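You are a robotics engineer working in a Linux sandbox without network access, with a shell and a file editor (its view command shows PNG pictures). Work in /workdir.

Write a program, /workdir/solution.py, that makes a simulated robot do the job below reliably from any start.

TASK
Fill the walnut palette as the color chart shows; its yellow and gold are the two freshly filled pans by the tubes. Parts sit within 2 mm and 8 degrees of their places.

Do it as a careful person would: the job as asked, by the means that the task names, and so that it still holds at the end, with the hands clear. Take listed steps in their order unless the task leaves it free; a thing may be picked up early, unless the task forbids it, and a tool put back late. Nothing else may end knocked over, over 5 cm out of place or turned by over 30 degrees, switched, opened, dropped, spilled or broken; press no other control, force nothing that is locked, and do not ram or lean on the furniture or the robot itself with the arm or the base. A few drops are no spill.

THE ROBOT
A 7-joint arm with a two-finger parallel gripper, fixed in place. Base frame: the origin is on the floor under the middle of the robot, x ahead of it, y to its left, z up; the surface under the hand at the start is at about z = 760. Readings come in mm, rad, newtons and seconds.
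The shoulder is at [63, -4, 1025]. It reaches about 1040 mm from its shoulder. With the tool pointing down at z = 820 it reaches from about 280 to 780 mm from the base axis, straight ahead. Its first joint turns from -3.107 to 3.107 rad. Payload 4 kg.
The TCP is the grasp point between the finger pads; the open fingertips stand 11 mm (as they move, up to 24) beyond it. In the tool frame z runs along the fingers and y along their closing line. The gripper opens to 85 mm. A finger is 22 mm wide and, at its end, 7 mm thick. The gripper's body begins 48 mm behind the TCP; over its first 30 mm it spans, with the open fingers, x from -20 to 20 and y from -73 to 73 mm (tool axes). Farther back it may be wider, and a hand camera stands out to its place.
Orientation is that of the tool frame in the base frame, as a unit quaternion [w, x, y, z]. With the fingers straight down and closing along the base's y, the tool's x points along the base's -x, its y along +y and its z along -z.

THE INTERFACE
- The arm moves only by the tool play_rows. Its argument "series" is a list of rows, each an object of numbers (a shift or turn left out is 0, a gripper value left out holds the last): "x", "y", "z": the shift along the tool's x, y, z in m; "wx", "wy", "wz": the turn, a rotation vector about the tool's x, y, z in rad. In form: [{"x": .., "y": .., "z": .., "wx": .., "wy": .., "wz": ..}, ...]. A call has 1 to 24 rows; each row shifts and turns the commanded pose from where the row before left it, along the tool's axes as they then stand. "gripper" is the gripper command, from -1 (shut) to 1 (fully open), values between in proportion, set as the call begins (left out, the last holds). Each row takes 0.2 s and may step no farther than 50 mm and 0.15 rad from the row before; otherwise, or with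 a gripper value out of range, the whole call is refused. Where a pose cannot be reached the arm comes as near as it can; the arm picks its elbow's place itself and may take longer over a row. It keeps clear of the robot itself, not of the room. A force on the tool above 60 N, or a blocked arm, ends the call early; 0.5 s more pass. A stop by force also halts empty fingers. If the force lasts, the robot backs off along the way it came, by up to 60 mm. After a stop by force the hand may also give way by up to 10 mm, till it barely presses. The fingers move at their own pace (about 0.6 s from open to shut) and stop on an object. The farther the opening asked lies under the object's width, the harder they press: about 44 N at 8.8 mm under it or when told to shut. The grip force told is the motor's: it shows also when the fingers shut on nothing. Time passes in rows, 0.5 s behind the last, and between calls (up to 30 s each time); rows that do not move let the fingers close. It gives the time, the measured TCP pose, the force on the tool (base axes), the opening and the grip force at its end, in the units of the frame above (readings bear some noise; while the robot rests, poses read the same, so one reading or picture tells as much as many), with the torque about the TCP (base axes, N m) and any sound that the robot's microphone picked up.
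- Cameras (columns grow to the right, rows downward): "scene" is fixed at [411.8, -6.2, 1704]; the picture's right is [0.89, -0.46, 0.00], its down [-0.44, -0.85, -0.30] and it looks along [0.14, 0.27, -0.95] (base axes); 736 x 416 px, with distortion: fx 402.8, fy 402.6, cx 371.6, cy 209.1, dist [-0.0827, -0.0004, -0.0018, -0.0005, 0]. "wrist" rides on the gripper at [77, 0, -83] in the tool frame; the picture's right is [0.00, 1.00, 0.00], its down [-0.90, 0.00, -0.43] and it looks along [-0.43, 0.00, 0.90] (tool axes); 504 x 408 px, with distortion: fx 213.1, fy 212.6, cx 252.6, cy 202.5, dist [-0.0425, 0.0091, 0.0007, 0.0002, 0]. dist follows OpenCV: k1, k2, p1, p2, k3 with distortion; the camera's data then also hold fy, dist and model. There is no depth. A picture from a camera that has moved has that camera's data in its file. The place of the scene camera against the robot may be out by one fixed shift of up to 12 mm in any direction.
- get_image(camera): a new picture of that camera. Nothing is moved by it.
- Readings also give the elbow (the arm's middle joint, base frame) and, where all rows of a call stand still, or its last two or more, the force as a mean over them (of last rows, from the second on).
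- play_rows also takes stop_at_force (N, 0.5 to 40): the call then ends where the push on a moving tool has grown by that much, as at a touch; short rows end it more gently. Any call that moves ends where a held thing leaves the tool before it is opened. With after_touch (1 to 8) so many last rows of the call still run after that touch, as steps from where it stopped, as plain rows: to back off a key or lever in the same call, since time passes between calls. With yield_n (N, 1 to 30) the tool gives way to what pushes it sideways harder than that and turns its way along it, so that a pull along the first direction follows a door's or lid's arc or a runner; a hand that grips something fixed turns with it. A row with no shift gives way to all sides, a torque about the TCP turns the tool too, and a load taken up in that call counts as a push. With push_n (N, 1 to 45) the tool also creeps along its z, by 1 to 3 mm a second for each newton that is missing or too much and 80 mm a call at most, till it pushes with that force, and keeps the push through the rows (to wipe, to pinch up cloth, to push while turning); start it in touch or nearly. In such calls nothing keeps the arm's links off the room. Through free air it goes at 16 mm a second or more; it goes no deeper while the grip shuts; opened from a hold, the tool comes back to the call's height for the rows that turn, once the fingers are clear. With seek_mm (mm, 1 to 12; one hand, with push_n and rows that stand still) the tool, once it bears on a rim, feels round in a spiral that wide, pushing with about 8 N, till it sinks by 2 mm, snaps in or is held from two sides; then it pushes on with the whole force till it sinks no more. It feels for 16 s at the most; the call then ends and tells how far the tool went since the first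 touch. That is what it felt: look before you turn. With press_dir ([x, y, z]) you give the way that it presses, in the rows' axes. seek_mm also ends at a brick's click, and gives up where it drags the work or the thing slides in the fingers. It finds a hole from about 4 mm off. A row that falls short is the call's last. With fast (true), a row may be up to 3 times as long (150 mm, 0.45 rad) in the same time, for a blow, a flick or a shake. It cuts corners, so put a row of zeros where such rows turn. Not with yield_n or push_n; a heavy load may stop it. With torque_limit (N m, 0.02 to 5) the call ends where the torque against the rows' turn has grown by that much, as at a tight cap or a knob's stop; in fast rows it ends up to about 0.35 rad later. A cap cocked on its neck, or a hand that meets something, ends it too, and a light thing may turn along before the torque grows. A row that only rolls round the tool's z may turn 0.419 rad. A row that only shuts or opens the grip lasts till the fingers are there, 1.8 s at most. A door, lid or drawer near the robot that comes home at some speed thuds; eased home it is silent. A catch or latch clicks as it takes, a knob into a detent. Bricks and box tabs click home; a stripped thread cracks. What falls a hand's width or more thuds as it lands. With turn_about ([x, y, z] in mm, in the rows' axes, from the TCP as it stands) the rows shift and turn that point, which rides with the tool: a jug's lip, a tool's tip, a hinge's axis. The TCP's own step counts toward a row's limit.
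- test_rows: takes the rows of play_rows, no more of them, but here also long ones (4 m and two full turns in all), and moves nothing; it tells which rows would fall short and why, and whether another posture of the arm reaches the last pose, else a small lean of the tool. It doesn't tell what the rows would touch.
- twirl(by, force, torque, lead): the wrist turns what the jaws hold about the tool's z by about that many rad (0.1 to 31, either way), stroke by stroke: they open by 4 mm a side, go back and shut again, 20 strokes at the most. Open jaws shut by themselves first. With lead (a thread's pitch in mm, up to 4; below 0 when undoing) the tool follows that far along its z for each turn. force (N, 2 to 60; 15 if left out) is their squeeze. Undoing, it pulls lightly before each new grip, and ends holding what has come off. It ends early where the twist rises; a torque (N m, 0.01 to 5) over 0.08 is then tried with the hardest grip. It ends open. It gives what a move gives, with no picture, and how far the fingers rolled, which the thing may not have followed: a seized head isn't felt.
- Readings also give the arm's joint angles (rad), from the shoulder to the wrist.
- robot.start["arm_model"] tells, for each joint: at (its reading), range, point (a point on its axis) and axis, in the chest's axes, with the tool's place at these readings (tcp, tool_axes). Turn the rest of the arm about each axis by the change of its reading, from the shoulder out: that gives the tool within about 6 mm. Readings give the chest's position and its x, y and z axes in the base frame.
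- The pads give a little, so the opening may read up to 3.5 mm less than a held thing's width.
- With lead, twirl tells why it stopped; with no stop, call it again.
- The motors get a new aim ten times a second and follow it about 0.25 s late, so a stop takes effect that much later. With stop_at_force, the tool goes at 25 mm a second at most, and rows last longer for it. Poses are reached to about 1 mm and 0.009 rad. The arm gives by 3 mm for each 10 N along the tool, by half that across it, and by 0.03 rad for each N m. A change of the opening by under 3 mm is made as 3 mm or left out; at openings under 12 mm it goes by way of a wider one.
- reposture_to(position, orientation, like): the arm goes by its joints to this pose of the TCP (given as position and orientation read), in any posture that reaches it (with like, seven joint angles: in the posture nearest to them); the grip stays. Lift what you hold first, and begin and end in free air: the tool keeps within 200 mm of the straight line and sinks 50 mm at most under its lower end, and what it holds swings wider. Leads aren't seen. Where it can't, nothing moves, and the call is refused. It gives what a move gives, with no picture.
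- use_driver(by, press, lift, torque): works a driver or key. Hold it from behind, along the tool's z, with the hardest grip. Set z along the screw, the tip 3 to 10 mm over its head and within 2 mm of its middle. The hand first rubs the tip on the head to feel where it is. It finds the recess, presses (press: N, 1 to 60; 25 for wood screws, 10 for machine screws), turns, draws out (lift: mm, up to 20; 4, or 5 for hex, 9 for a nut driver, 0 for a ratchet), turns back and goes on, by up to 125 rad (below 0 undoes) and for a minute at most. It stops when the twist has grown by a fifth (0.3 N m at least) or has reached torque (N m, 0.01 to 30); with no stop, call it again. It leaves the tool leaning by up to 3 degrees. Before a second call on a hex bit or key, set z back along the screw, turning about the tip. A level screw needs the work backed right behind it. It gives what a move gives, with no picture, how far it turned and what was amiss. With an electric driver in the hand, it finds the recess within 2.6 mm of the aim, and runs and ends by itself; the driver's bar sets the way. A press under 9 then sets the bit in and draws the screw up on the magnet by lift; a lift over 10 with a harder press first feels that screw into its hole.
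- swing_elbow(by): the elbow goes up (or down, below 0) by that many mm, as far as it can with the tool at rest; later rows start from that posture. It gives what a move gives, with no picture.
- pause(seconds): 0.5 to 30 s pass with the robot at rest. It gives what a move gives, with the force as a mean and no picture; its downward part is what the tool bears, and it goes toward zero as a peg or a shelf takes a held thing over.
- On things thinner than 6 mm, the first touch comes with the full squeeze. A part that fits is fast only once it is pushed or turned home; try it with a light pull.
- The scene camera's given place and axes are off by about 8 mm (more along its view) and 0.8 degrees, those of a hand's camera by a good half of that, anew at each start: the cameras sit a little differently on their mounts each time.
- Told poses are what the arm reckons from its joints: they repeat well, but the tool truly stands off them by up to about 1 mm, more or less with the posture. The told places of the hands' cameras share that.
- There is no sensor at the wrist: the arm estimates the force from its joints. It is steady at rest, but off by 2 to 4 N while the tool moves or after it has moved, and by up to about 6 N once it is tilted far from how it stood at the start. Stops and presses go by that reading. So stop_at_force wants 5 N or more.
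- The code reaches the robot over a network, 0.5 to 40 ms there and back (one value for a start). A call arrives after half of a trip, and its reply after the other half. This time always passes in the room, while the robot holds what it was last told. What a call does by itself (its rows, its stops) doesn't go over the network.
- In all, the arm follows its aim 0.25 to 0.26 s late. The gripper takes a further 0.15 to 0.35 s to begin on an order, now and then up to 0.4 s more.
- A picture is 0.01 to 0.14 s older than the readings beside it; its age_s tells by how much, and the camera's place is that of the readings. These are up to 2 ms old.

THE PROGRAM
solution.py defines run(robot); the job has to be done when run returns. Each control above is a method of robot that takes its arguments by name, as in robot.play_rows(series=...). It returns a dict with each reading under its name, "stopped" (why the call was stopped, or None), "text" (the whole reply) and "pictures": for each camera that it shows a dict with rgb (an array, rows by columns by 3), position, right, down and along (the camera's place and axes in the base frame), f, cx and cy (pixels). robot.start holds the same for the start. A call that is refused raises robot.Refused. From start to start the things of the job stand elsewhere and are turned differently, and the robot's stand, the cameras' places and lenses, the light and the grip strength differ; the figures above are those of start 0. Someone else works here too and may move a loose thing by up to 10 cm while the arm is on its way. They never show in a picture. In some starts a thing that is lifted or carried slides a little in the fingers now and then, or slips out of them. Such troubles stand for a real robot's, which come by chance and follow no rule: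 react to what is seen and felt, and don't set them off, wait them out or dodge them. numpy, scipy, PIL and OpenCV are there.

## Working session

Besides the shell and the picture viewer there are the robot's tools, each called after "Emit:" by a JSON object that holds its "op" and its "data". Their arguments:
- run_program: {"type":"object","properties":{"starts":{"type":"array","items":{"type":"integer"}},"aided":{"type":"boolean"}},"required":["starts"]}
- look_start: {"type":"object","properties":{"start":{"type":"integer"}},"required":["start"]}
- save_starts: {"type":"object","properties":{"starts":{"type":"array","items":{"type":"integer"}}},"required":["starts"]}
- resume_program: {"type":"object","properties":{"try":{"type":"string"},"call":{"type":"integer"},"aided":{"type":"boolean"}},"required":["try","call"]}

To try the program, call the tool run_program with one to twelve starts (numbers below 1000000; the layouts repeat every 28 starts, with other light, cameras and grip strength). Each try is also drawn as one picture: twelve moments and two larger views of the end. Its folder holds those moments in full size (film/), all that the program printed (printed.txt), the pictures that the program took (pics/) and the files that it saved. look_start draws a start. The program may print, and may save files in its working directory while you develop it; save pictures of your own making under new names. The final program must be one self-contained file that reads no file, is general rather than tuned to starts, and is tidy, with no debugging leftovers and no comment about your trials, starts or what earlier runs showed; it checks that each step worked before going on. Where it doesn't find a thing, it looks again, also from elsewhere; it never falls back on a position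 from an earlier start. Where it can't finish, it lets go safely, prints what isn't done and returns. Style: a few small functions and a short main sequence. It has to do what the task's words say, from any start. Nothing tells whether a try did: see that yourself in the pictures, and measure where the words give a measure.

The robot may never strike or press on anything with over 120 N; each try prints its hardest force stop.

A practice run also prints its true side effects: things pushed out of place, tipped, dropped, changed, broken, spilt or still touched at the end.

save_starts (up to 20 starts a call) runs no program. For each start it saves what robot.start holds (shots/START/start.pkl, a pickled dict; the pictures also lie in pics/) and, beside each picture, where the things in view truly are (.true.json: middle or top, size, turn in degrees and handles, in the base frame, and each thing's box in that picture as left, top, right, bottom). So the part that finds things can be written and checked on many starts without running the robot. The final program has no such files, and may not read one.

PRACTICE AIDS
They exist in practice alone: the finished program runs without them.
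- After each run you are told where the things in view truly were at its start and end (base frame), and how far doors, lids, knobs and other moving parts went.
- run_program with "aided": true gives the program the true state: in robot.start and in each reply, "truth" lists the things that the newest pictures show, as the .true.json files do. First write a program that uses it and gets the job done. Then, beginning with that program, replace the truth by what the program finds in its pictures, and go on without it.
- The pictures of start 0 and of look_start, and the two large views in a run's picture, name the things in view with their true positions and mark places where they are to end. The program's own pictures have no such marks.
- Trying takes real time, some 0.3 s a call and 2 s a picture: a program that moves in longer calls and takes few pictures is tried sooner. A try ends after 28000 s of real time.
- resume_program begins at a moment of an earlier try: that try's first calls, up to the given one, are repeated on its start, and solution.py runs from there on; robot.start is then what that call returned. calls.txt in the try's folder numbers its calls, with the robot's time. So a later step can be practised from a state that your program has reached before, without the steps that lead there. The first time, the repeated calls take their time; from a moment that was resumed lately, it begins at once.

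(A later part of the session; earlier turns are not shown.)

```bash
cd /workdir; cat dev/p4_job.py
```

```text
# ---------------------------------------------------------------- what is known of the desk

CARRY = 20.0                      # the fingertips travel this high above the palette
VIEW_OPENING, CLEARANCE = 58.0, 7.0
ATTEMPTS, IN_A_ROW = 16, 4        # moves that one part gets, in all and before it has to wait
SPARE_PLACES = ((-185.0, -30.0), (185.0, -30.0))
# How far a survey goes to the palette's sides and front, its height and the hand's turn.
SURVEYS = ((220, -85, 150, 0), (245, -165, 165, -0.3), (280, -120, 185, 0.3))


def alike(a, b):
    return a.name == b.name and apart(a.frame, b.frame) < 15


class Desk:
    """The palette's pose, the parts seated in it, the one held, and where the others were seen."""

    def __init__(self, arm, palette):
        self.arm = arm
        self.palette = palette
        self.filled = {}              # the frames of the seated parts, in the palette's frame
        self.hold = None
        self.handled = {}             # where the hand last had to do with a part
        self.sightings = []
        self.surveys = 0
        self.attempts = dict.fromkeys(JOB, 0)
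        self.failed_sightings, self.failed_grips = [], []
        self.inspected = True         # nothing was touched since the palette was last inspected

    @property
    def mat(self):
        return self.palette[2, 3] - PALETTE_SIZE[2]

    @property
    def to_do(self):
        return [name for name in JOB if name not in self.filled and self.attempts[name] < ATTEMPTS]

    def on_palette(self, points, margin=0):
        return beyond(apply(inverse(self.palette), points), PALETTE_SIZE) < margin

    def ground(self, view, pixel):
        """The height of what a pan that shows at this pixel stands on."""
        top = self.palette[2, 3] - RECESS_DEPTH / 2
        return top if self.on_palette(view.on_plane(pixel, top + HALF[2])[0]) else self.mat

    def carried(self, hand):
        """The hand at the height where it, and what it holds, pass over everything."""
        z = self.palette[2, 3] + CARRY
        if self.hold:
            part = PARTS[self.hold.shape]
            z += max(part.size[2] + part.grip[2] - 4, 0)
        return shifted(hand, (z - hand[2, 3]) * UP)

    def over(self, u, v, height, turn=0.0):
        """The hand that has the camera over this point of the palette's frame."""
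        yaw = heading(self.palette) + np.pi / 2 + turn
        return camera_over(apply(self.palette, (u, v, height)), yaw)

    def follow_palette(self, view, least=0.55):
        covered = {self.hold.name: None} if self.hold else {}
        palette, share = fit_palette(view, self.palette, self.filled | covered, 1.5, (2.9, 1.5, 1))
        debug("follow", palette[:2, 3].round(1), np.degrees(heading(palette)).round(2), round(share, 2))
        if share < least:
            raise Trouble("the palette is not where it was")
        self.palette = palette

    def check_palette(self):
        try:
            self.follow_palette(self.arm.look_from(self.over(0, 45, 170), FULL_OPENING), 0.75)
        except Trouble:
            self.palette = find_palette(self.arm, self.palette[2, 3], self.filled,
                                        near=self.palette[:3, 3])

    def loose_parts(self, view):
        """Sightings of parts, but for those that are known to be seated."""
        seats = [self.palette @ frame for frame in self.filled.values()]
        return [sighting for sighting in spot_parts(view, self.ground)
                if all(apart(sighting.frame, place) > 8 for place in seats)]

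    def survey(self):
        """Looks over the whole work area, each time from somewhat other places."""
        side, front, height, turn = SURVEYS[self.surveys % len(SURVEYS)]
        self.surveys += 1
        self.sightings = []
        for u, v in ((-side, front), (0, front), (side, front), (side, 35), (0, 35), (-side, 35),
                     (30 - side, 160), (0, 160), (side - 30, 160)):
            view = self.arm.look_from(self.over(u, v, height, turn), FULL_OPENING)
            self.sightings += self.loose_parts(view)
            if "brush" not in self.filled and v < 100:
                self.sightings += spot_brush(view, self.palette @ pose((u, v, -5)))
        if "brush" not in self.filled:
            view = self.arm.look_from(self.over(0, 10, 280, turn))
            self.sightings += spot_brush(view, shifted(self.palette, -5 * UP))

    def likeliest(self, name, sightings=None):
        """The best sighting of a part. Doubtful ones count only near where it was handled."""
        def doubt(sighting):
            fallen = sighting.name in FALLEN and sighting.name.pan == PARTS[name].size
            if sighting.name != name and not fallen:
                return np.inf
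            total = sighting.doubt + sum(alike(sighting, other) for other in self.failed_sightings)
            away = apart(sighting.frame, self.handled.get(name, sighting.frame))
            if sighting.doubt < MOST_DOUBT:
                return total + away / 400
            return total + away / 40 if name in self.handled and away < 200 else np.inf

        best = min(self.sightings if sightings is None else sightings, key=doubt, default=None)
        return best if best is not None and doubt(best) < np.inf else None

    def forget(self, sighting):
        self.sightings = [other for other in self.sightings if not alike(sighting, other)]

    def note(self, name, frame):
        """Remembers where the hand has left a part."""
        self.handled[name] = frame
        self.sightings = [Sighting(name, frame, 0.0)] + [
            other for other in self.sightings if other.name != name and other.name not in FALLEN]


def viewing_yaw(frame, name):
    """A yaw along the part's x that twists the wrist little. The brush shows best from its tip."""
    outward = azimuth(frame[:3, 3])
    if name == "brush" and abs(wrap(heading(frame) - outward)) < 2.2:
        return heading(frame)
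    return outward if name == "dish" else row_yaw(frame)


def sight(desk, name):
    """Goes to look straight down on a part; returns that view and its sighting there."""
    surveys = desk.surveys
    for _ in range(8):
        while desk.likeliest(name) is None and desk.surveys < surveys + 2:
            desk.check_palette()
            desk.survey()
        guess = desk.likeliest(name)
        if guess is None:
            break
        desk.forget(guess)
        above = apply(guess.frame, (PARTS[name].grip[0], 0, 0))
        above[2] = desk.palette[2, 3] + 130
        view = desk.arm.look_from(camera_over(above, viewing_yaw(guess.frame, name))
                                  @ pose((25, 0, 0)), VIEW_OPENING)
        sighting = guess if name == "brush" else desk.likeliest(name, desk.loose_parts(view))
        debug("sight", name, sighting and (sighting.name, round(sighting.doubt, 1), (sighting.frame[:2, 3] - guess.frame[:2, 3]).round()))
        if sighting is not None:
            if apart(sighting.frame, guess.frame) < 25:
                return view, sighting
            desk.sightings.append(sighting._replace(doubt=0.0))
    raise Lost("it is not to be seen")


def levelled(desk, shape, frame):
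    """A frame that is nearly level is made so, and put on the mat or desk if it is near them."""
    size = PARTS[shape].size
    rise = 2.0 if desk.on_palette(frame[:3, 3]) else 0.55 * MAT_THICKNESS
    if tilt(frame) > (0.3 if shape in FALLEN else rise / max(size)):
        return frame
    x, y, z = frame[:3, 3]
    for ground in (desk.mat, desk.mat - MAT_THICKNESS):
        if abs(ground + size[2] - z) < 2:
            z = ground + size[2]
    return pose((x, y, z), heading(frame) * UP)


def wall_gap(desk, frame, aside=0):
    """How far from the palette the brush is gripped, or a point beside that."""
    spot = apply(frame, (PARTS["brush"].grip[0], aside, 0))
    return beyond(apply(inverse(desk.palette), spot), PALETTE_SIZE)


def hemmed_in(desk, name, frame):
    """Whether this is the brush, on the mat and too near the palette for a finger to go between."""
    return (name == "brush" and abs(frame[2, 3] - desk.mat - BRUSH[2]) < 3
            and 2 < wall_gap(desk, frame) < 21)


def locate(desk, name):
    """Measures a part from above, from where the hand stands over it and, if need be, from aside.

    Returns the view from above, the shape as which the part lies, and its frame.
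    """
    above, sighting = sight(desk, name)
    views, shape, guess = [above], sighting.name, sighting.frame
    if name == "brush":
        inward = np.sign(apply(inverse(above.hand), desk.palette[:3, 3])[1])
        side = -inward if 0 < wall_gap(desk, guess) < 30 else inward
        views.append(desk.arm.look_from(above.hand @ pose((0, 70 * side, 0))))
    over = hand_pose(apply(guess, PARTS[name].grip), viewing_yaw(guess, name))
    views.append(desk.arm.look_from(desk.carried(over)))
    frame, share = measure(views, shape, level_guesses(shape, guess))
    if share < 0.93 and name != "brush":
        views += [desk.arm.look_from(above.hand @ pose((0, side, 0))) for side in (-50, 50)]
        frame, share = measure(views, shape, [frame] + slanting_guesses(shape, guess))
    if share < (0.35 if hemmed_in(desk, name, frame) else 0.75) or frame[2, 3] < desk.mat:
        desk.failed_sightings.append(sighting)
        raise Trouble("its outline is not clear")
    frame = levelled(desk, shape, frame)
    return above, shape, paint_toward_x(views, name, shape, frame) if shape in FALLEN else frame


# ---------------------------------------------------------------- gripping

# frame is the part's frame, turned so that the fingers close along its y: in the base
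# frame for a Grip, in the hand's for a Hold. A square grip lets the part go into its
# place, or a fallen pan be tipped over, as it is held.
Grip = namedtuple("Grip", "shape hand frame turn width square cost")
Hold = namedtuple("Hold", "name shape frame turn width")

FINGERS_DOWN = pose(turn=(np.pi, 0, 0))
MOST_TWIST = 2.9
TIPPING, HEAD_START = 0.96, 0.42  # the hand's lean as it tips a pan, and as it takes one face down


def clutter(desk, view, shape, frame, points):
    """How surely another thing stands at each of these points near a part."""
    part = PARTS[shape]
    local = apply(inverse(frame), points)
    found = 1.0 * (desk.on_palette(points) & (points[..., 2] < desk.palette[2, 3] - 3))
    if shape != "brush":
        def white_at(places):
            return np.median(whiteness(view.sample(view.pixels(apply(frame, places)))))

        rim = part.outline.points - part.outline.normals * (shape not in POCKETS)
        white = max(white_at(rim), 1.8 * white_at(circle((0, 0), 45, 60).points))
        tops = np.concatenate([points[..., :2], np.full_like(points[..., 2:], frame[2, 3])], -1)
        colors = view.sample(view.pixels(tops))
        others = np.clip((whiteness(colors) / white - 0.7) / 0.15, 0, 1)
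        others += 0.3 * brownness(colors) * ~desk.on_palette(points, 5)
        own = (np.linalg.norm(local[..., :2], axis=-1) - DISH[0] / 2 if shape == "dish"
               else beyond(local, part.size))
        found += others * (own > 2)
        brush = desk.likeliest("brush")
        if brush is not None and "brush" not in desk.filled:
            found += beyond(apply(inverse(brush.frame), points), (BRUSH[0], 22)) < 0
    return found


def finger_room(width):
    """Points of the hand's frame that the fingertips need free, with a margin."""
    across = width / 2 + np.arange(0.5, CLEARANCE / 2 + FINGER_THICKNESS + 2)
    along = np.arange(-FINGER_WIDTH / 2 - 1.5, FINGER_WIDTH / 2 + 2)
    x, y = np.meshgrid(along, np.r_[-across, across])
    return np.stack([x, y, 0 * x], -1)


def seating_turn(name):
    """A pan or the dish goes in with the camera toward the palette's middle."""
    return np.pi * (PARTS[name].seat[0, 3] > -10)


def roomy_shifts(desk, name):
    """The shifts of the fingers on a pan that keep them clear of the pans seated beside it."""
    x, y = PARTS[name].seat[:2, 3]
    beside = [pocket for other, pocket in POCKETS.items()
              if other in desk.filled and pocket.centre[1] == y]
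    gaps = {shift: min([3.0] + [abs(pocket.centre[0] - x - shift * np.cos(seating_turn(name)))
                                - (pocket.size[0] + FINGER_WIDTH) / 2 for pocket in beside])
            for shift in (0, -2, 2, -4, 4)}
    return [shift for shift, gap in gaps.items() if gap > max(gaps.values()) - 0.5]


def gripping_hand(shape, frame, turn, shift, pitch):
    """The hand for a grip so turned and shifted; it follows the part's tilt across the fingers."""
    turned = frame @ pose(PARTS[shape].grip) @ pose(turn=turn * UP)
    tips = apply(turned, (shift, 0, 0))
    roll = np.clip(np.arcsin(turned[2, 1]), -0.4, 0.4)
    yaw = wrap(np.arctan2(-turned[0, 1], turned[1, 1]) - azimuth(tips))
    yaw = azimuth(tips) + np.clip(yaw, -MOST_TWIST, MOST_TWIST)
    return within_reach(pose(tips, yaw * UP) @ pose(turn=(roll, pitch, 0)) @ FINGERS_DOWN)


def grips(desk, view, shape, frame):
    """The ways to grip a part, each with what speaks against it."""
    steps, shifts = {"brush": (2, (0, -16, 16)), "dish": (16, (0,))}.get(
        shape, (4, (0, -2, 2, -4, 4, -7, 7)))
    for turn in np.arange(steps) * 2 * np.pi / steps:
        crosswise = steps == 4 and abs(np.sin(turn)) > 0.5
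        turned, width = frame @ pose(turn=turn * UP), PARTS[shape].size[0 if crosswise else 1]
        for shift in shifts:
            if shape in FALLEN:
                square = ((turn, shift) == (0, 4) and tilt(frame) < 0.3
                          and not desk.on_palette(frame[:3, 3], 10))
                hand = gripping_hand(shape, frame, turn, shift,
                                     HEAD_START * (square and shape.posture == "face"))
            else:
                hand = gripping_hand(shape, frame, turn, shift, 0)
                level = max(tilt(hand), tilt(frame)) < np.radians(12 if shape == "brush" else 2.5)
                roomy = shape not in POCKETS or shift in roomy_shifts(desk, shape)
                square = level and roomy and not crosswise
            blocked = clutter(desk, view, shape, frame, apply(hand, finger_room(width))).sum()
            as_seen = hand[:3, 0] @ view.hand[:3, 0] > -0.5  # then the camera's errors cancel
            cost = (blocked + 12 * (not square) + 3 * (not as_seen) + 150 * turned[2, 1] ** 2
                    + abs(shift) + 2 * twist(hand)
                    + 100 * (twist(hand) > 2.6 and shape not in FALLEN))
            yield Grip(shape, hand, turned, turn, width, square, cost)


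def choose_grip(desk, view, shape, frame):
    """The best grip, shunning those that are like the ones that failed."""
    def cost(grip):
        likes = [max(1 - apart(grip.hand, hand) / 16, 0) for hand in desk.failed_grips
                 if abs(grip.hand[:3, 1] @ hand[:3, 1]) > 0.95]
        return grip.cost + 20 * sum(likes)

    grip = min(grips(desk, view, shape, frame), key=cost)
    debug("grip", shape, round(grip.turn, 1), apply(inverse(grip.frame), grip.hand[:3, 3]).round(1), grip.square, round(grip.cost), round(np.degrees(tilt(grip.hand))))
    return grip


def crowding(desk, view, shape, frame, margin):
    """Points away from what stands within this margin of a loose pan, as far as that is wide."""
    if shape not in POCKETS or desk.on_palette(frame[:3, 3]):
        return np.zeros(3)
    around = rectangle((0, 0), np.add(PARTS[shape].size, 2 * margin), 0.5)
    push = -0.5 * clutter(desk, view, shape, frame, apply(frame, around.points)) @ around.normals
    return frame[:3, :3] @ push * (1, 1, 0)


def way_out(desk, view, frame, grip):
    """Two short level steps that take a loose pan off whatever stands right beside it.

    The first is for the open hand: the shutting fingers then push a wet pan out of touch
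    with the things that have to stay. The second is made with the pan in hand.
    """
    touching, near = (crowding(desk, view, grip.shape, frame, margin) for margin in (2.1, 3.5))
    across = grip.hand[:3, 1] * (grip.shape in WET)
    return (2.5 * np.clip(touching @ across / 0.8, -1, 1) * across,
            3 * near / max(np.linalg.norm(near), 4))


def holding(arm, width):
    return width - 4 < arm.opening < width + 3


def pick(desk, name, grip, nudge, step_aside):
    """Grips a part where it lies, draws it aside and lifts it."""
    arm = desk.arm
    depth = -PARTS[grip.shape].grip[2] + FINGER_WIDTH / 2 * np.sin(tilt(grip.hand))
    arm.move(desk.carried(grip.hand @ pose(-(depth + 9) * UP)), opening=grip.width + CLEARANCE)
    arm.move(grip.hand @ pose(-(depth + 9) * UP), step=10)
    arm.move(grip.hand @ pose(-(depth + 3.5) * UP), step=4)
    desk.note(name, grip.frame @ pose(turn=-grip.turn * UP))
    desk.inspected = False
    short = arm.feel(grip.hand)
    if short > 2.5:
        debug("touched", short)
        raise Trouble("the fingers met something on their way down")
    if short > 0.8:
        arm.move(arm.hand @ pose(-0.8 * UP))
    if np.linalg.norm(nudge) > 1:
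        arm.move(shifted(grip.hand, nudge + (arm.hand[2, 3] - grip.hand[2, 3]) * UP), step=1)
    arm.set_opening(max(grip.width - 10, 0))
    held = inverse(arm.hand) @ grip.frame
    debug("held", held[:3, 3].round(1), round(arm.opening, 1))
    if not holding(arm, grip.width):
        raise Trouble("the fingers did not close on it")
    desk.hold = Hold(name, grip.shape, shifted(held, (0, -held[1, 3], 0)), grip.turn, grip.width)
    if np.linalg.norm(step_aside) > 1:
        debug("aside", step_aside.round(1))
        arm.move(shifted(arm.hand, step_aside + 0.5 * UP), step=1)
    arm.move(desk.carried(arm.hand), step=12)


def roll_away(desk, frame):
    """Rolls the brush off the palette's wall under the shut fingers, which go twice as far."""
    arm, gap = desk.arm, wall_gap(desk, frame)
    away = frame[:3, 1] * (1, 1, 0) * np.sign(wall_gap(desk, frame, 1) - gap)
    tips = apply(frame, (PARTS["brush"].grip[0], 0, -3)) + (FINGER_WIDTH / 2 + 2 - gap) * away
    hand = hand_pose(tips, row_yaw(slid(frame, (0, 0, np.pi / 2))))
    rolled = min(gap - 2.5, 10) * away
    arm.move(desk.carried(hand), opening=4)
    arm.move(shifted(hand, 15 * UP), step=10)
    desk.note("brush", shifted(frame, rolled))
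    desk.inspected = False
    if arm.feel(hand) > 6.5:
        raise Trouble("the fingers met something on their way down")
    debug("roll", round(gap, 1), round(arm.hand[2, 3] - hand[2, 3], 1), np.round(arm.reading["wrist_force"]))
    pressed = shifted(arm.hand, -2 * UP)
    end = shifted(pressed, 2 * rolled)
    arm.play(arm.rows_to(pressed, 1) + arm.rows_to(end, 2) + arm.rows_to(desk.carried(end), 5),
             stop_at_force=20)
    arm.move(desk.carried(arm.hand), step=5)


def let_go(desk):
    """Eases the fingers open and lifts them clear."""
    arm, hold = desk.arm, desk.hold
    if hold:
        part = arm.hand @ hold.frame @ pose(turn=-hold.turn * UP)
        place = np.minimum(part[:3, 3], (np.inf, np.inf, desk.palette[2, 3]))
        desk.note(hold.name, pose(place, heading(part) * UP))
    desk.hold, opening = None, arm.opening
    for wider in (3.2, CLEARANCE):
        arm.set_opening(min(opening + wider, FULL_OPENING))
    arm.move(desk.carried(arm.hand), step=10, exact=False)


# ---------------------------------------------------------------- putting down

def spare_place(desk, lean):
    """The middle of the roomiest patch of bare mat at the nearer end of the palette."""
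    for u, v in sorted(SPARE_PLACES, key=lambda place: apart(
            desk.palette @ pose((*place, 0)), desk.arm.hand)):
        upright = desk.over(u, v + 20, 132)
        tips = np.maximum(upright[:3, 3], desk.carried(upright)[:3, 3])
        desk.arm.move(hand_pose(tips, heading(upright), lean), step=20, exact=False)
        middle = desk.palette @ pose((u, v, -10))
        grid = np.arange(-70.0, 71)
        rgb, seen = desk.arm.look().top_view(middle, grid, grid)
        rgb = cv2.GaussianBlur(rgb, (0, 0), 1)
        plain = np.ptp(rgb, axis=-1) < 0.3 * rgb.max(axis=-1)
        step = cv2.morphologyEx(whiteness(rgb), cv2.MORPH_GRADIENT, np.ones((5, 5)))
        bare = np.pad(seen & plain & (step < 0.3 * whiteness(rgb)), 1)
        room = cv2.distanceTransform(np.uint8(bare), cv2.DIST_L2, 5)[1:-1, 1:-1]
        row, column = np.unravel_index(room.argmax(), room.shape)
        debug("spare", room.max(), u + grid[column], v + grid[row])
        if room.max() > 25:
            break
    if desk.hold.name == "brush":  # it takes the mat's whole depth
        row = len(grid) // 2
    return np.r_[apply(middle, (grid[column], grid[row], 0))[:2], desk.mat]


def tipping_hand(place, yaw):
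    """The hand leant far over, camera up, as near to this yaw as leaves the arm room."""
    def merit(turn):
        wrist = apply(hands[turn], (0, 0, -WRIST))
        return min(np.linalg.norm(wrist - SHOULDER), 360) - 10 * abs(turn)

    hands = {turn: hand_pose(place, yaw + turn) @ pose(turn=(0, TIPPING, 0))
             for turn in np.radians(np.arange(-90, 91, 15))}
    return hands[max(hands, key=merit)]


def set_down(desk, tip=False):
    """Lays the held part on a bare patch of the mat, level or tipped over, to be gripped anew."""
    arm, hold, size = desk.arm, desk.hold, PARTS[desk.hold.shape].size
    yaw = heading(desk.palette) + np.pi / 2
    lean = turn_between((hand_pose((0, 0, 0), yaw) @ hold.frame)[:3, 2], UP)
    lean *= 0 if tip else min(1, 0.3 / (np.linalg.norm(lean) + 1e-9))
    place = spare_place(desk, lean)
    hand = tipping_hand(place, yaw) if tip else hand_pose(place, yaw, lean)
    corners = np.array([(x, y, -1) for x in (-0.5, 0.5) for y in (-0.5, 0.5)]) * size
    if hold.width != size[1]:
        corners = corners[:, (1, 0, 2)]
    hand = shifted(hand, (desk.mat - 1 - apply(hand @ hold.frame, corners)[:, 2].min()) * UP)
    arm.move(desk.carried(hand), shifted(hand, 10 * UP), step=15)
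    arm.feel(hand)
    debug("down", arm.hand[:3, 3].round(1), np.round(arm.reading["joint angles"], 1))
    let_go(desk)


def seating_hand(desk):
    """The hand that has the held part in its place."""
    hold = desk.hold
    turn = hold.turn if hold.name == "brush" else seating_turn(hold.name)
    return desk.palette @ PARTS[hold.name].seat @ pose(turn=turn * UP) @ inverse(hold.frame)


def insert(desk):
    """Lowers the held part till it, or the fingers, nearly bear on the palette."""
    arm = desk.arm
    for _ in range(2):
        arm.move(desk.carried(seating_hand(desk)), step=15 if desk.hold.name in WET else 35)
        view = arm.look()
        desk.follow_palette(view)
        debug_drift(view, desk.hold)
        home = seating_hand(desk)
        for height in (12, 7.5):
            arm.move(shifted(home, height * UP), step=5)
        lowest = home[2, 3] - FINGER_WIDTH / 2 * np.sin(tilt(home))
        goal = shifted(home, max(desk.palette[2, 3] - lowest, 0.9) * UP)
        short = arm.feel(goal)
        debug("insert", desk.hold.name, (goal[:3, 3] - arm.hand[:3, 3]).round(1), round(arm.hand[2, 3] - home[2, 3], 1), np.round(arm.reading["wrist_force"]))
        if short < 1.5:
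            return
        arm.move(desk.carried(goal), step=8)
    raise Trouble("it does not go into its place")


def in_place(desk, name, frame):
    """Whether a part with this frame lies in its place."""
    off = inverse(desk.palette @ PARTS[name].seat) @ frame
    turn = {"dish": 0, "brush": wrap(heading(off))}.get(name, wrap(heading(off), np.pi))
    return (abs(off[:3, 3]) < 2).all() and max(abs(turn), tilt(off)) < np.radians(7)


def seen_seated(desk, view, name):
    """Whether the view shows a part in its place; if so, it is put down as filled."""
    frame, misses = fit_part([view], name, desk.palette @ PARTS[name].seat,
                             (2, 2, 1e-3, 1e-4, 1e-4, 0.05), (3, 1.5, 1.5 * PARTS[name].sharp))
    debug("seated", name, (inverse(desk.palette @ PARTS[name].seat) @ frame)[:3, 3].round(1), round(agreement(misses, 1), 2), len(misses))
    if agreement(misses, 1) < 0.8 or not in_place(desk, name, frame):
        return False
    desk.filled[name] = inverse(desk.palette) @ frame
    return True


# ---------------------------------------------------------------- the job

def next_part(desk):
    """First what lies about on the palette, last the wet pans, which a jolt would upset.

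    Of the rest, half pans come first, beginning with those on the spare places. The others
    follow in the chart's order, so that no whole pan has to go between two others.
    """
    def rank(name):
        sighting, spare = desk.likeliest(name), np.inf
        if sighting is not None and PARTS[name].size == HALF:
            spare = min(apart(sighting.frame, desk.palette @ pose((*place, 0)))
                        for place in SPARE_PLACES)
        astray = sighting is not None and desk.on_palette(sighting.frame[:3, 3])
        near_home = astray and apart(sighting.frame, desk.palette @ PARTS[name].seat) < 3
        return not astray, near_home, name in WET, desk.attempts[name] // IN_A_ROW, spare

    return min(desk.to_do, key=rank)


def attempt(desk, name):
    """Moves a part once: into its place if it can be gripped squarely, else onto the mat."""
    view, shape, frame = locate(desk, name)
    if shape == name and in_place(desk, name, frame):
        desk.filled[name] = PARTS[name].seat
        return
    if hemmed_in(desk, name, frame):
        roll_away(desk, frame)
        return
    grip = choose_grip(desk, view, shape, frame)
    desk.failed_grips.append(grip.hand)
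    pick(desk, name, grip, *way_out(desk, view, frame, grip))
    desk.failed_grips.pop()
    if shape != name or not grip.square:
        set_down(desk, tip=grip.square)
        return
    insert(desk)
    let_go(desk)
    desk.note(name, desk.palette @ PARTS[name].seat)
    view = desk.arm.look_from(desk.carried(desk.arm.hand), FULL_OPENING)
    desk.follow_palette(view)
    if not seen_seated(desk, view, name):
        raise Trouble("it is not seen in its place")


def free_hand(desk):
    """Puts down what the hand still holds, and lifts it clear."""
    arm = desk.arm
    arm.play([{"x": 0.0}] * 2)
    if desk.hold and holding(arm, desk.hold.width):
        arm.move(desk.carried(arm.hand), step=12, exact=False)
        set_down(desk)
    else:
        let_go(desk)


def inspect(desk):
    """Looks along the palette and strikes off the parts that are not seen in their places."""
    desk.check_palette()
    unchecked = list(desk.filled)
    for u in (-110, -45, 20, 85):
        view = desk.arm.look_from(desk.over(u, 50, 130), FULL_OPENING)
        desk.follow_palette(view, 0)
        unchecked = [name for name in unchecked
                     if abs(u - PARTS[name].seat[0, 3]) > 66 or not seen_seated(desk, view, name)]
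    for name in unchecked:
        del desk.filled[name]
        desk.note(name, desk.palette @ PARTS[name].seat)
    desk.inspected = True


def recover(desk):
    """Frees the hand, also if the part slips on the way, and sees what the mishap has done."""
    try:
        free_hand(desk)
    except Trouble:
        free_hand(desk)
    inspect(desk)
```

```bash
cd /workdir; cat dev/p3_parts.py dev/p5_main.py
```

```text
# ---------------------------------------------------------------- seeing the parts

# shade(rgb) is the image in which the outline shows, sharp to so many pixels. spread
# is how far a first guess may be off, grip the fingertips' place in the part and
# seat the part's place in the palette.
Part = namedtuple("Part", "size outline shade sharp spread grip seat")
Sighting = namedtuple("Sighting", "name frame doubt")
MOST_DOUBT = 5.0


def seat(centre, size):
    return pose((*centre, size[2] - RECESS_DEPTH))


def handle_outline():
    """The sides of the brush's handle, its butt and its step to the ferrule."""
    butt, radius = -BRUSH[0] / 2, BRUSH[1] / 2
    sides = rectangle((-15, 0), (100, BRUSH[1]), 8, -radius)
    ends = Outline(np.array([(butt, 0, -radius), (HANDLE_END, 0, 0)] * 4),
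                   np.array([(-1.0, 0, 0), (1.0, 0, 0)] * 4))
    return joined([subset(sides, sides.normals[:, 1] != 0), ends])


def darkness(rgb):
    return -whiteness(rgb)


# A wet pan is held high, so that it is let go just over its pocket's floor.
PARTS = {name: Part(size, rectangle((0, 0), np.subtract(size, RIM), 2.5), whiteness, 0.8,
                    (2, 2, 5, 0.4, 0.4, 0.15), (0, 0, -4.3 if name in WET else -6.0),
                    seat(centre, size))
         for name, (centre, size) in POCKETS.items()}
PARTS["brush"] = Part(BRUSH, handle_outline(), lambda rgb: np.minimum(rgb[..., 0] - rgb[..., 1], 0),
                      1.4, (4, 2, 5, 0.001, 0.05, 0.05), (-12, 0, -7.5), seat(GROOVE_CENTRE, BRUSH))
PARTS["dish"] = Part(DISH, circle((0, 0), DISH[0] / 2, 40), darkness, 1.0,
                     (2, 2, 5, 0.3, 0.3, 0.001), (0, 0, -11.0), seat(WELL_CENTRE, DISH))
JOB = tuple(PARTS)

# A fallen pan shows as a white box. It lies with its paint toward its x, or down.
Fallen = namedtuple("Fallen", "pan posture")
PARTS.update({Fallen(pan, posture): Part(box, rectangle((0, 0), box, 2.5), darkness, 1.4,
                                         (2, 2, 5, 0.3, 0.3, 0.15), (0, 0, -depth), None)
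              for pan in (HALF, WHOLE)
              for posture, box, depth in (("side", (pan[2], pan[1], pan[0]), 7),
                                          ("end", (pan[2], pan[0], pan[1]), 7),
                                          ("face", pan, 4.2))})
FALLEN = tuple(name for name in PARTS if name not in JOB)


def silhouette(part, eye):
    """The outline of a solid's top, but of its foot where that stands out as the eye sees it."""
    top, normals = part.outline
    foot = top - part.size[2] * UP - DISH_TAPER * (part.size == DISH) * normals
    projected = eye + (foot - eye) * eye[2] / (eye[2] + part.size[2])
    stands_out = ((projected - top) * normals).sum(axis=1, keepdims=True) > 0
    return Outline(np.where(stands_out, foot, top), normals)


def fit_part(views, name, guess, spread, reaches):
    """The part's frame near the guess, and by how much its edges are missed (1 is just a hit).

    While the reach is wide, a pan's paint and a solid's silhouette tell its top from its walls.
    """
    part = PARTS[name]
    shades = {view: part.shade(view.rgb) for view in views}

    def place(change, view):
        return view.camera, guess @ pose(change[:3], change[3:])

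    def match(view, camera, frame, reach):
        outlines = [(part.outline, name in POCKETS)]
        if reach >= 2 and name in POCKETS:
            outlines.append((rectangle((0, 0), np.subtract(part.size, 2 * RIM + 0.4), 2.5), False))
        elif reach >= 2 and name != "brush":
            outlines = [(silhouette(part, apply(inverse(frame), camera[:3, 3])), False)]
        return joined([find_edges(view, camera, frame, outline, shades[view], reach, ridge)
                       for outline, ridge in outlines])

    change, misses = fit_outline(views, place, match, spread, reaches)
    return place(change, views[0])[1], misses / part.sharp


def misfit(misses):
    """From 0, where all edges are hit exactly, to 1, where none is hit."""
    return np.minimum(misses, 1).mean() if len(misses) else 1.0


def measure(views, name, guesses):
    """The part's frame that fits the views best, and the share of its edges that agree."""
    part = PARTS[name]
    fits = [fit_part(views, name, guess, part.spread, (5, 4, 2.5, 2)) for guess in guesses]
    frame, rough = min(fits, key=lambda fit: misfit(fit[1]))
    frame, misses = fit_part(views, name, frame, part.spread, (1.5, 1.5 * part.sharp))
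    debug("measure", name, frame[:3, 3].round(1), np.degrees(tilt(frame)).round(1), round(min(agreement(misses, 1), agreement(rough, 1)), 2), len(guesses))
    return frame, min(agreement(rough, 1), agreement(misses, 1))


def level_guesses(name, guess):
    """The brush may have rolled, and a half pan may be guessed a quarter turn off."""
    if name == "brush":
        return [slid(guess, (0, aside, 0)) for aside in (0, -8, 8)]
    return [guess] + [slid(guess, (0, 0, np.pi / 2))] * (PARTS[name].size == HALF)


def slanting_guesses(name, guess):
    """Frames of a part that may lie higher or lower than guessed, and lean on something."""
    half = PARTS[name].size[2] / 2 * UP
    leans = [0 * UP, *0.6 * circle((0, 0), 1, 4).normals]
    return [guess @ pose(rise * UP - half, turn * UP) @ pose(turn=lean) @ pose(half)
            for rise in (-2.5, 6) for lean in leans
            for turn in (0, np.pi / 4 if name == "dish" else np.pi / 2)]


def white_masks(view):
    """What is white, from bright to dim and then against its surroundings, at double size."""
    white = cv2.resize(whiteness(view.rgb), None, fx=2, fy=2, interpolation=cv2.INTER_CUBIC)
    white = cv2.GaussianBlur(white, (0, 0), 0.8)
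    for level in np.geomspace(230, 25, 36):
        yield np.uint8(white > level)
    for blur in (12, 5):
        around = cv2.GaussianBlur(white, (0, 0), blur)
        for factor in (1.3, 1.15, 1.05):
            yield np.uint8(white > factor * around + 2)


def white_shapes(view, ground):
    """Outlines of white at the height of a pan's rim: is it a hole, its frame, size and fill."""
    for mask in white_masks(view):
        contours, tree = cv2.findContours(mask, cv2.RETR_CCOMP, cv2.CHAIN_APPROX_SIMPLE)
        for k, contour in enumerate(contours):
            pixels = contour[:, 0] / 2 - 0.25
            if 150 < cv2.contourArea(contour) < 40000 and view.shows(pixels).all():
                z = ground(view, pixels.mean(axis=0)) + HALF[2]
                border = np.float32(view.on_plane(pixels, z)[:, :2])
                centre, size, angle = cv2.minAreaRect(border)
                frame = pose((*centre, z), np.radians(angle + 90 * (size[0] > size[1])) * UP)
                fill = cv2.contourArea(border) / np.prod(size)
                yield tree[0, k, 3] >= 0, frame, np.sort(size), fill


def rim_and_paint(view, frame, size):
    """Colors on lines across a patch's border, its rim's color, and its own against that."""
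    border = rectangle((0, 0), size, 2)
    across = border.points[:, None] + border.normals[:, None] * np.arange(-1, 3.6, 0.5)[:, None]
    colors = view.sample(view.pixels(apply(frame, across)))
    rim = np.median(colors[np.arange(len(colors)), whiteness(colors)[:, :6].argmax(axis=1)], axis=0)
    inside = view.top_view(frame, *np.outer(size - 4, np.linspace(-0.5, 0.5, 9)))[0]
    return colors, rim, inside / np.maximum(rim, 1)


def paint_doubts(view, frame, size):
    """For each paint, how unlike it this patch is in color; none if it has no white rim."""
    colors, rim, paint = rim_and_paint(view, frame, size)
    white = whiteness(colors)
    if (rim.min() < 0.65 * rim.max()
            or np.median(white[:, -1] / (white[:, :6].max(axis=1) + 1)) > 0.75):
        return {}
    color = np.median(paint[whiteness(paint) <= np.median(whiteness(paint))], axis=0)
    uneven = np.median(abs(paint - color).mean(axis=2))
    doubts = {}
    for name, wanted in PAINTS.items():
        gap = color - wanted
        doubts[name] = np.linalg.norm(np.r_[(gap - gap.mean()) / (0.012 + 0.06 * np.ptp(wanted)),
                                            gap.mean() / 0.09, uneven / 0.07])
    return doubts


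def pan_doubts(paints, size):
    """For each paint, how unlike a level pan of it a patch is in color and size."""
    def gap(name):
        return size + RIM - (POCKETS[name].size if name in POCKETS else HALF)[:2]

    return {name: np.linalg.norm(np.r_[doubt, gap(name) / (2.5, 1.8)])
            for name, doubt in paints.items()}


def solids(view, frame, size, fill):
    """The dish and the fallen pans that a white patch, found at a rim's height, may be."""
    for name in ("dish",) if fill < np.pi / 4 + 0.06 else FALLEN:
        *face, height = PARTS[name].size
        top = view.on_plane(view.pixels(frame[:3, 3]), frame[2, 3] - HALF[2] + height)[0]
        seen = size * (view.camera[2, 3] - top[2]) / (view.camera[2, 3] - frame[2, 3])
        gap = abs(seen - face)
        foreshortened = gap.min() < 1.5 and (seen - face).max() < 1.5 and (seen / face).min() > 0.7
        if name == "dish" and gap.max() < 7:
            yield Sighting(name, pose(top), gap.sum() / 3)
        elif name != "dish" and (gap.max() < 2.5 or foreshortened):
            _, rim, inside = rim_and_paint(view, frame, size - 2)
            if rim.min() > 0.65 * rim.max() and np.median(whiteness(inside)) > 0.85:
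                yield Sighting(name, pose(top, turn_of(frame)), MOST_DOUBT + gap.sum())


def paint_sightings(patches):
    """The paints that the patches may be. A grey one beside an empty pan may be empty, too.

    A patch that is no level pan may be a slanting one, which is a doubtful sighting.
    """
    empties = [frame for frame, _, doubts in patches if min(doubts, key=doubts.get) == "empty"]
    for frame, paints, doubts in patches:
        gap = min([apart(frame, empty) for empty in empties], default=np.inf)
        for name, doubt in doubts.items():
            wary = 2 * (name == "slate" and gap < 45)
            if gap > 0 and doubt < min(MOST_DOUBT - wary, min(doubts.values()) + 0.7):
                yield Sighting(name, frame, doubt + wary)
            elif min(doubts.values()) > 3 > paints[name] and not wary:
                yield Sighting(name, frame, MOST_DOUBT + paints[name])


def spot_parts(view, ground):
    """Sightings of the pans and the dish; ground(view, pixel) is the height they stand on."""
    sightings, patches = [], []
    for hole, frame, size, fill in white_shapes(view, ground):
        if hole and 7 < size[0] < 23 and 11 < size[1] < 36 and fill > 0.64:
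            if all(apart(frame, patch[0]) > 5 for patch in patches):
                paints = paint_doubts(view, frame, size)
                patches += [(frame, paints, pan_doubts(paints, size))] if paints else []
        elif not hole and fill > np.pi / 4 - 0.06:
            sightings += solids(view, frame, size, fill)
    return sightings + list(paint_sightings(patches))


def paint_toward_x(views, name, fallen, frame):
    """The frame of a fallen pan, turned by what the best view shows of one of its broad faces."""
    view = max(views, key=lambda view: abs(apply(inverse(frame), view.camera[:3, 3])[0]))
    if apply(inverse(frame), view.camera[:3, 3])[0] < 0:
        frame = slid(frame, (0, 0, np.pi))
    if fallen.posture == "face":
        return frame
    thickness, length, height = PARTS[fallen].size
    face = frame @ pose((thickness / 2, 0, -height / 2), (0, np.pi / 2, 0))
    color = np.median(rim_and_paint(view, face, np.array([height, length]) - RIM)[2], axis=(0, 1))
    painted = np.linalg.norm(color - PAINTS[name]) < np.linalg.norm(color - 1)
    debug("face", color.round(2), painted)
    return frame if painted else slid(frame, (0, 0, np.pi))


def spot_brush(view, middle):
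    """Sightings of the brush, by its narrow teal handle, plain ferrule and brown bristles."""
    def maps(rgb, seen):
        narrow = cv2.morphologyEx(tealness(rgb), cv2.MORPH_TOPHAT, np.ones((9, 9)))
        return narrow * seen, brownness(rgb) * seen, ~seen

    def weights(points):
        x, side = points[..., 0], abs(points[..., 1])
        handle, ferrule = (x > -80) & (x < HANDLE_END), (x > HANDLE_END) & (x < FERRULE_END)
        bristles = (x > FERRULE_END) & (x < 76)
        core, flank = side < 3, (side > 7) & (side < 11)
        plain = mean_over(ferrule & core)
        return (mean_over(handle & core) - 0.6 * mean_over(handle & flank) - 0.5 * plain,
                0.5 * (mean_over(bristles & core) - 0.6 * mean_over(bristles & flank) - plain)
                - 0.3 * mean_over(handle & flank),
                -mean_over((ferrule | bristles) & core))

    score, frame = best_placing(view, middle, 2.0, 160, maps, weights)
    frame, misses = fit_part([view], "brush", shifted(frame, BRUSH[2] / 2 * UP),
                             (4, 3, 1e-3, 1e-3, 1e-3, 0.05), (5, 3, 2))
    debug("brush", score, frame[:3, 3].round(), np.degrees(heading(frame)), misfit(misses))
    return [Sighting("brush", frame, 2 - score + misfit(misses))] if score > 0.6 else []




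def prepare(arm):
    """Finds the palette and fits the camera's place to it, anew if the views disagree."""
    arm.take_posture()
    z = NOMINAL_DESK + MAT_THICKNESS + PALETTE_SIZE[2]
    for _ in range(3):
        try:
            return Desk(arm, calibrate(arm, find_palette(arm, z, {})))
        except Trouble as trouble:
            print(f"palette: {trouble}")
    raise Lost("the palette's place is not known")


def work(desk):
    """Moves one part after another, till an inspection leaves nothing to do."""
    desk.survey()
    while desk.to_do:
        name = next_part(desk)
        desk.attempts[name] += 1
        try:
            attempt(desk, name)
        except Lost as trouble:
            print(f"{name}: {trouble}")
            desk.attempts[name] += IN_A_ROW
        except Trouble as trouble:
            print(f"{name}: {trouble}")
            debug("TROUBLE", name, trouble)
            recover(desk)
        if not desk.to_do and not desk.inspected:
            inspect(desk)


def withdraw(arm, desk):
    """Lays down what is still held and raises the open hand."""
    try:
        if desk and desk.hold:
            free_hand(desk)
        arm.move(shifted(arm.hand, 60 * UP), exact=False)
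        arm.move(shifted(arm.hand, 60 * UP), opening=FULL_OPENING, exact=False)
    except (Trouble, arm.robot.Refused) as trouble:
        print(f"The hand is not clear: {trouble}")


def run(robot):
    arm, desk = Arm(robot), None
    try:
        desk = prepare(arm)
        work(desk)
    except (Trouble, robot.Refused) as trouble:
        print(f"Stopped: {trouble}")
    withdraw(arm, desk)
    missing = [name for name in JOB if not desk or name not in desk.filled]
    print(f"Not done: {', '.join(missing)}" if missing else "The palette is filled.")
```

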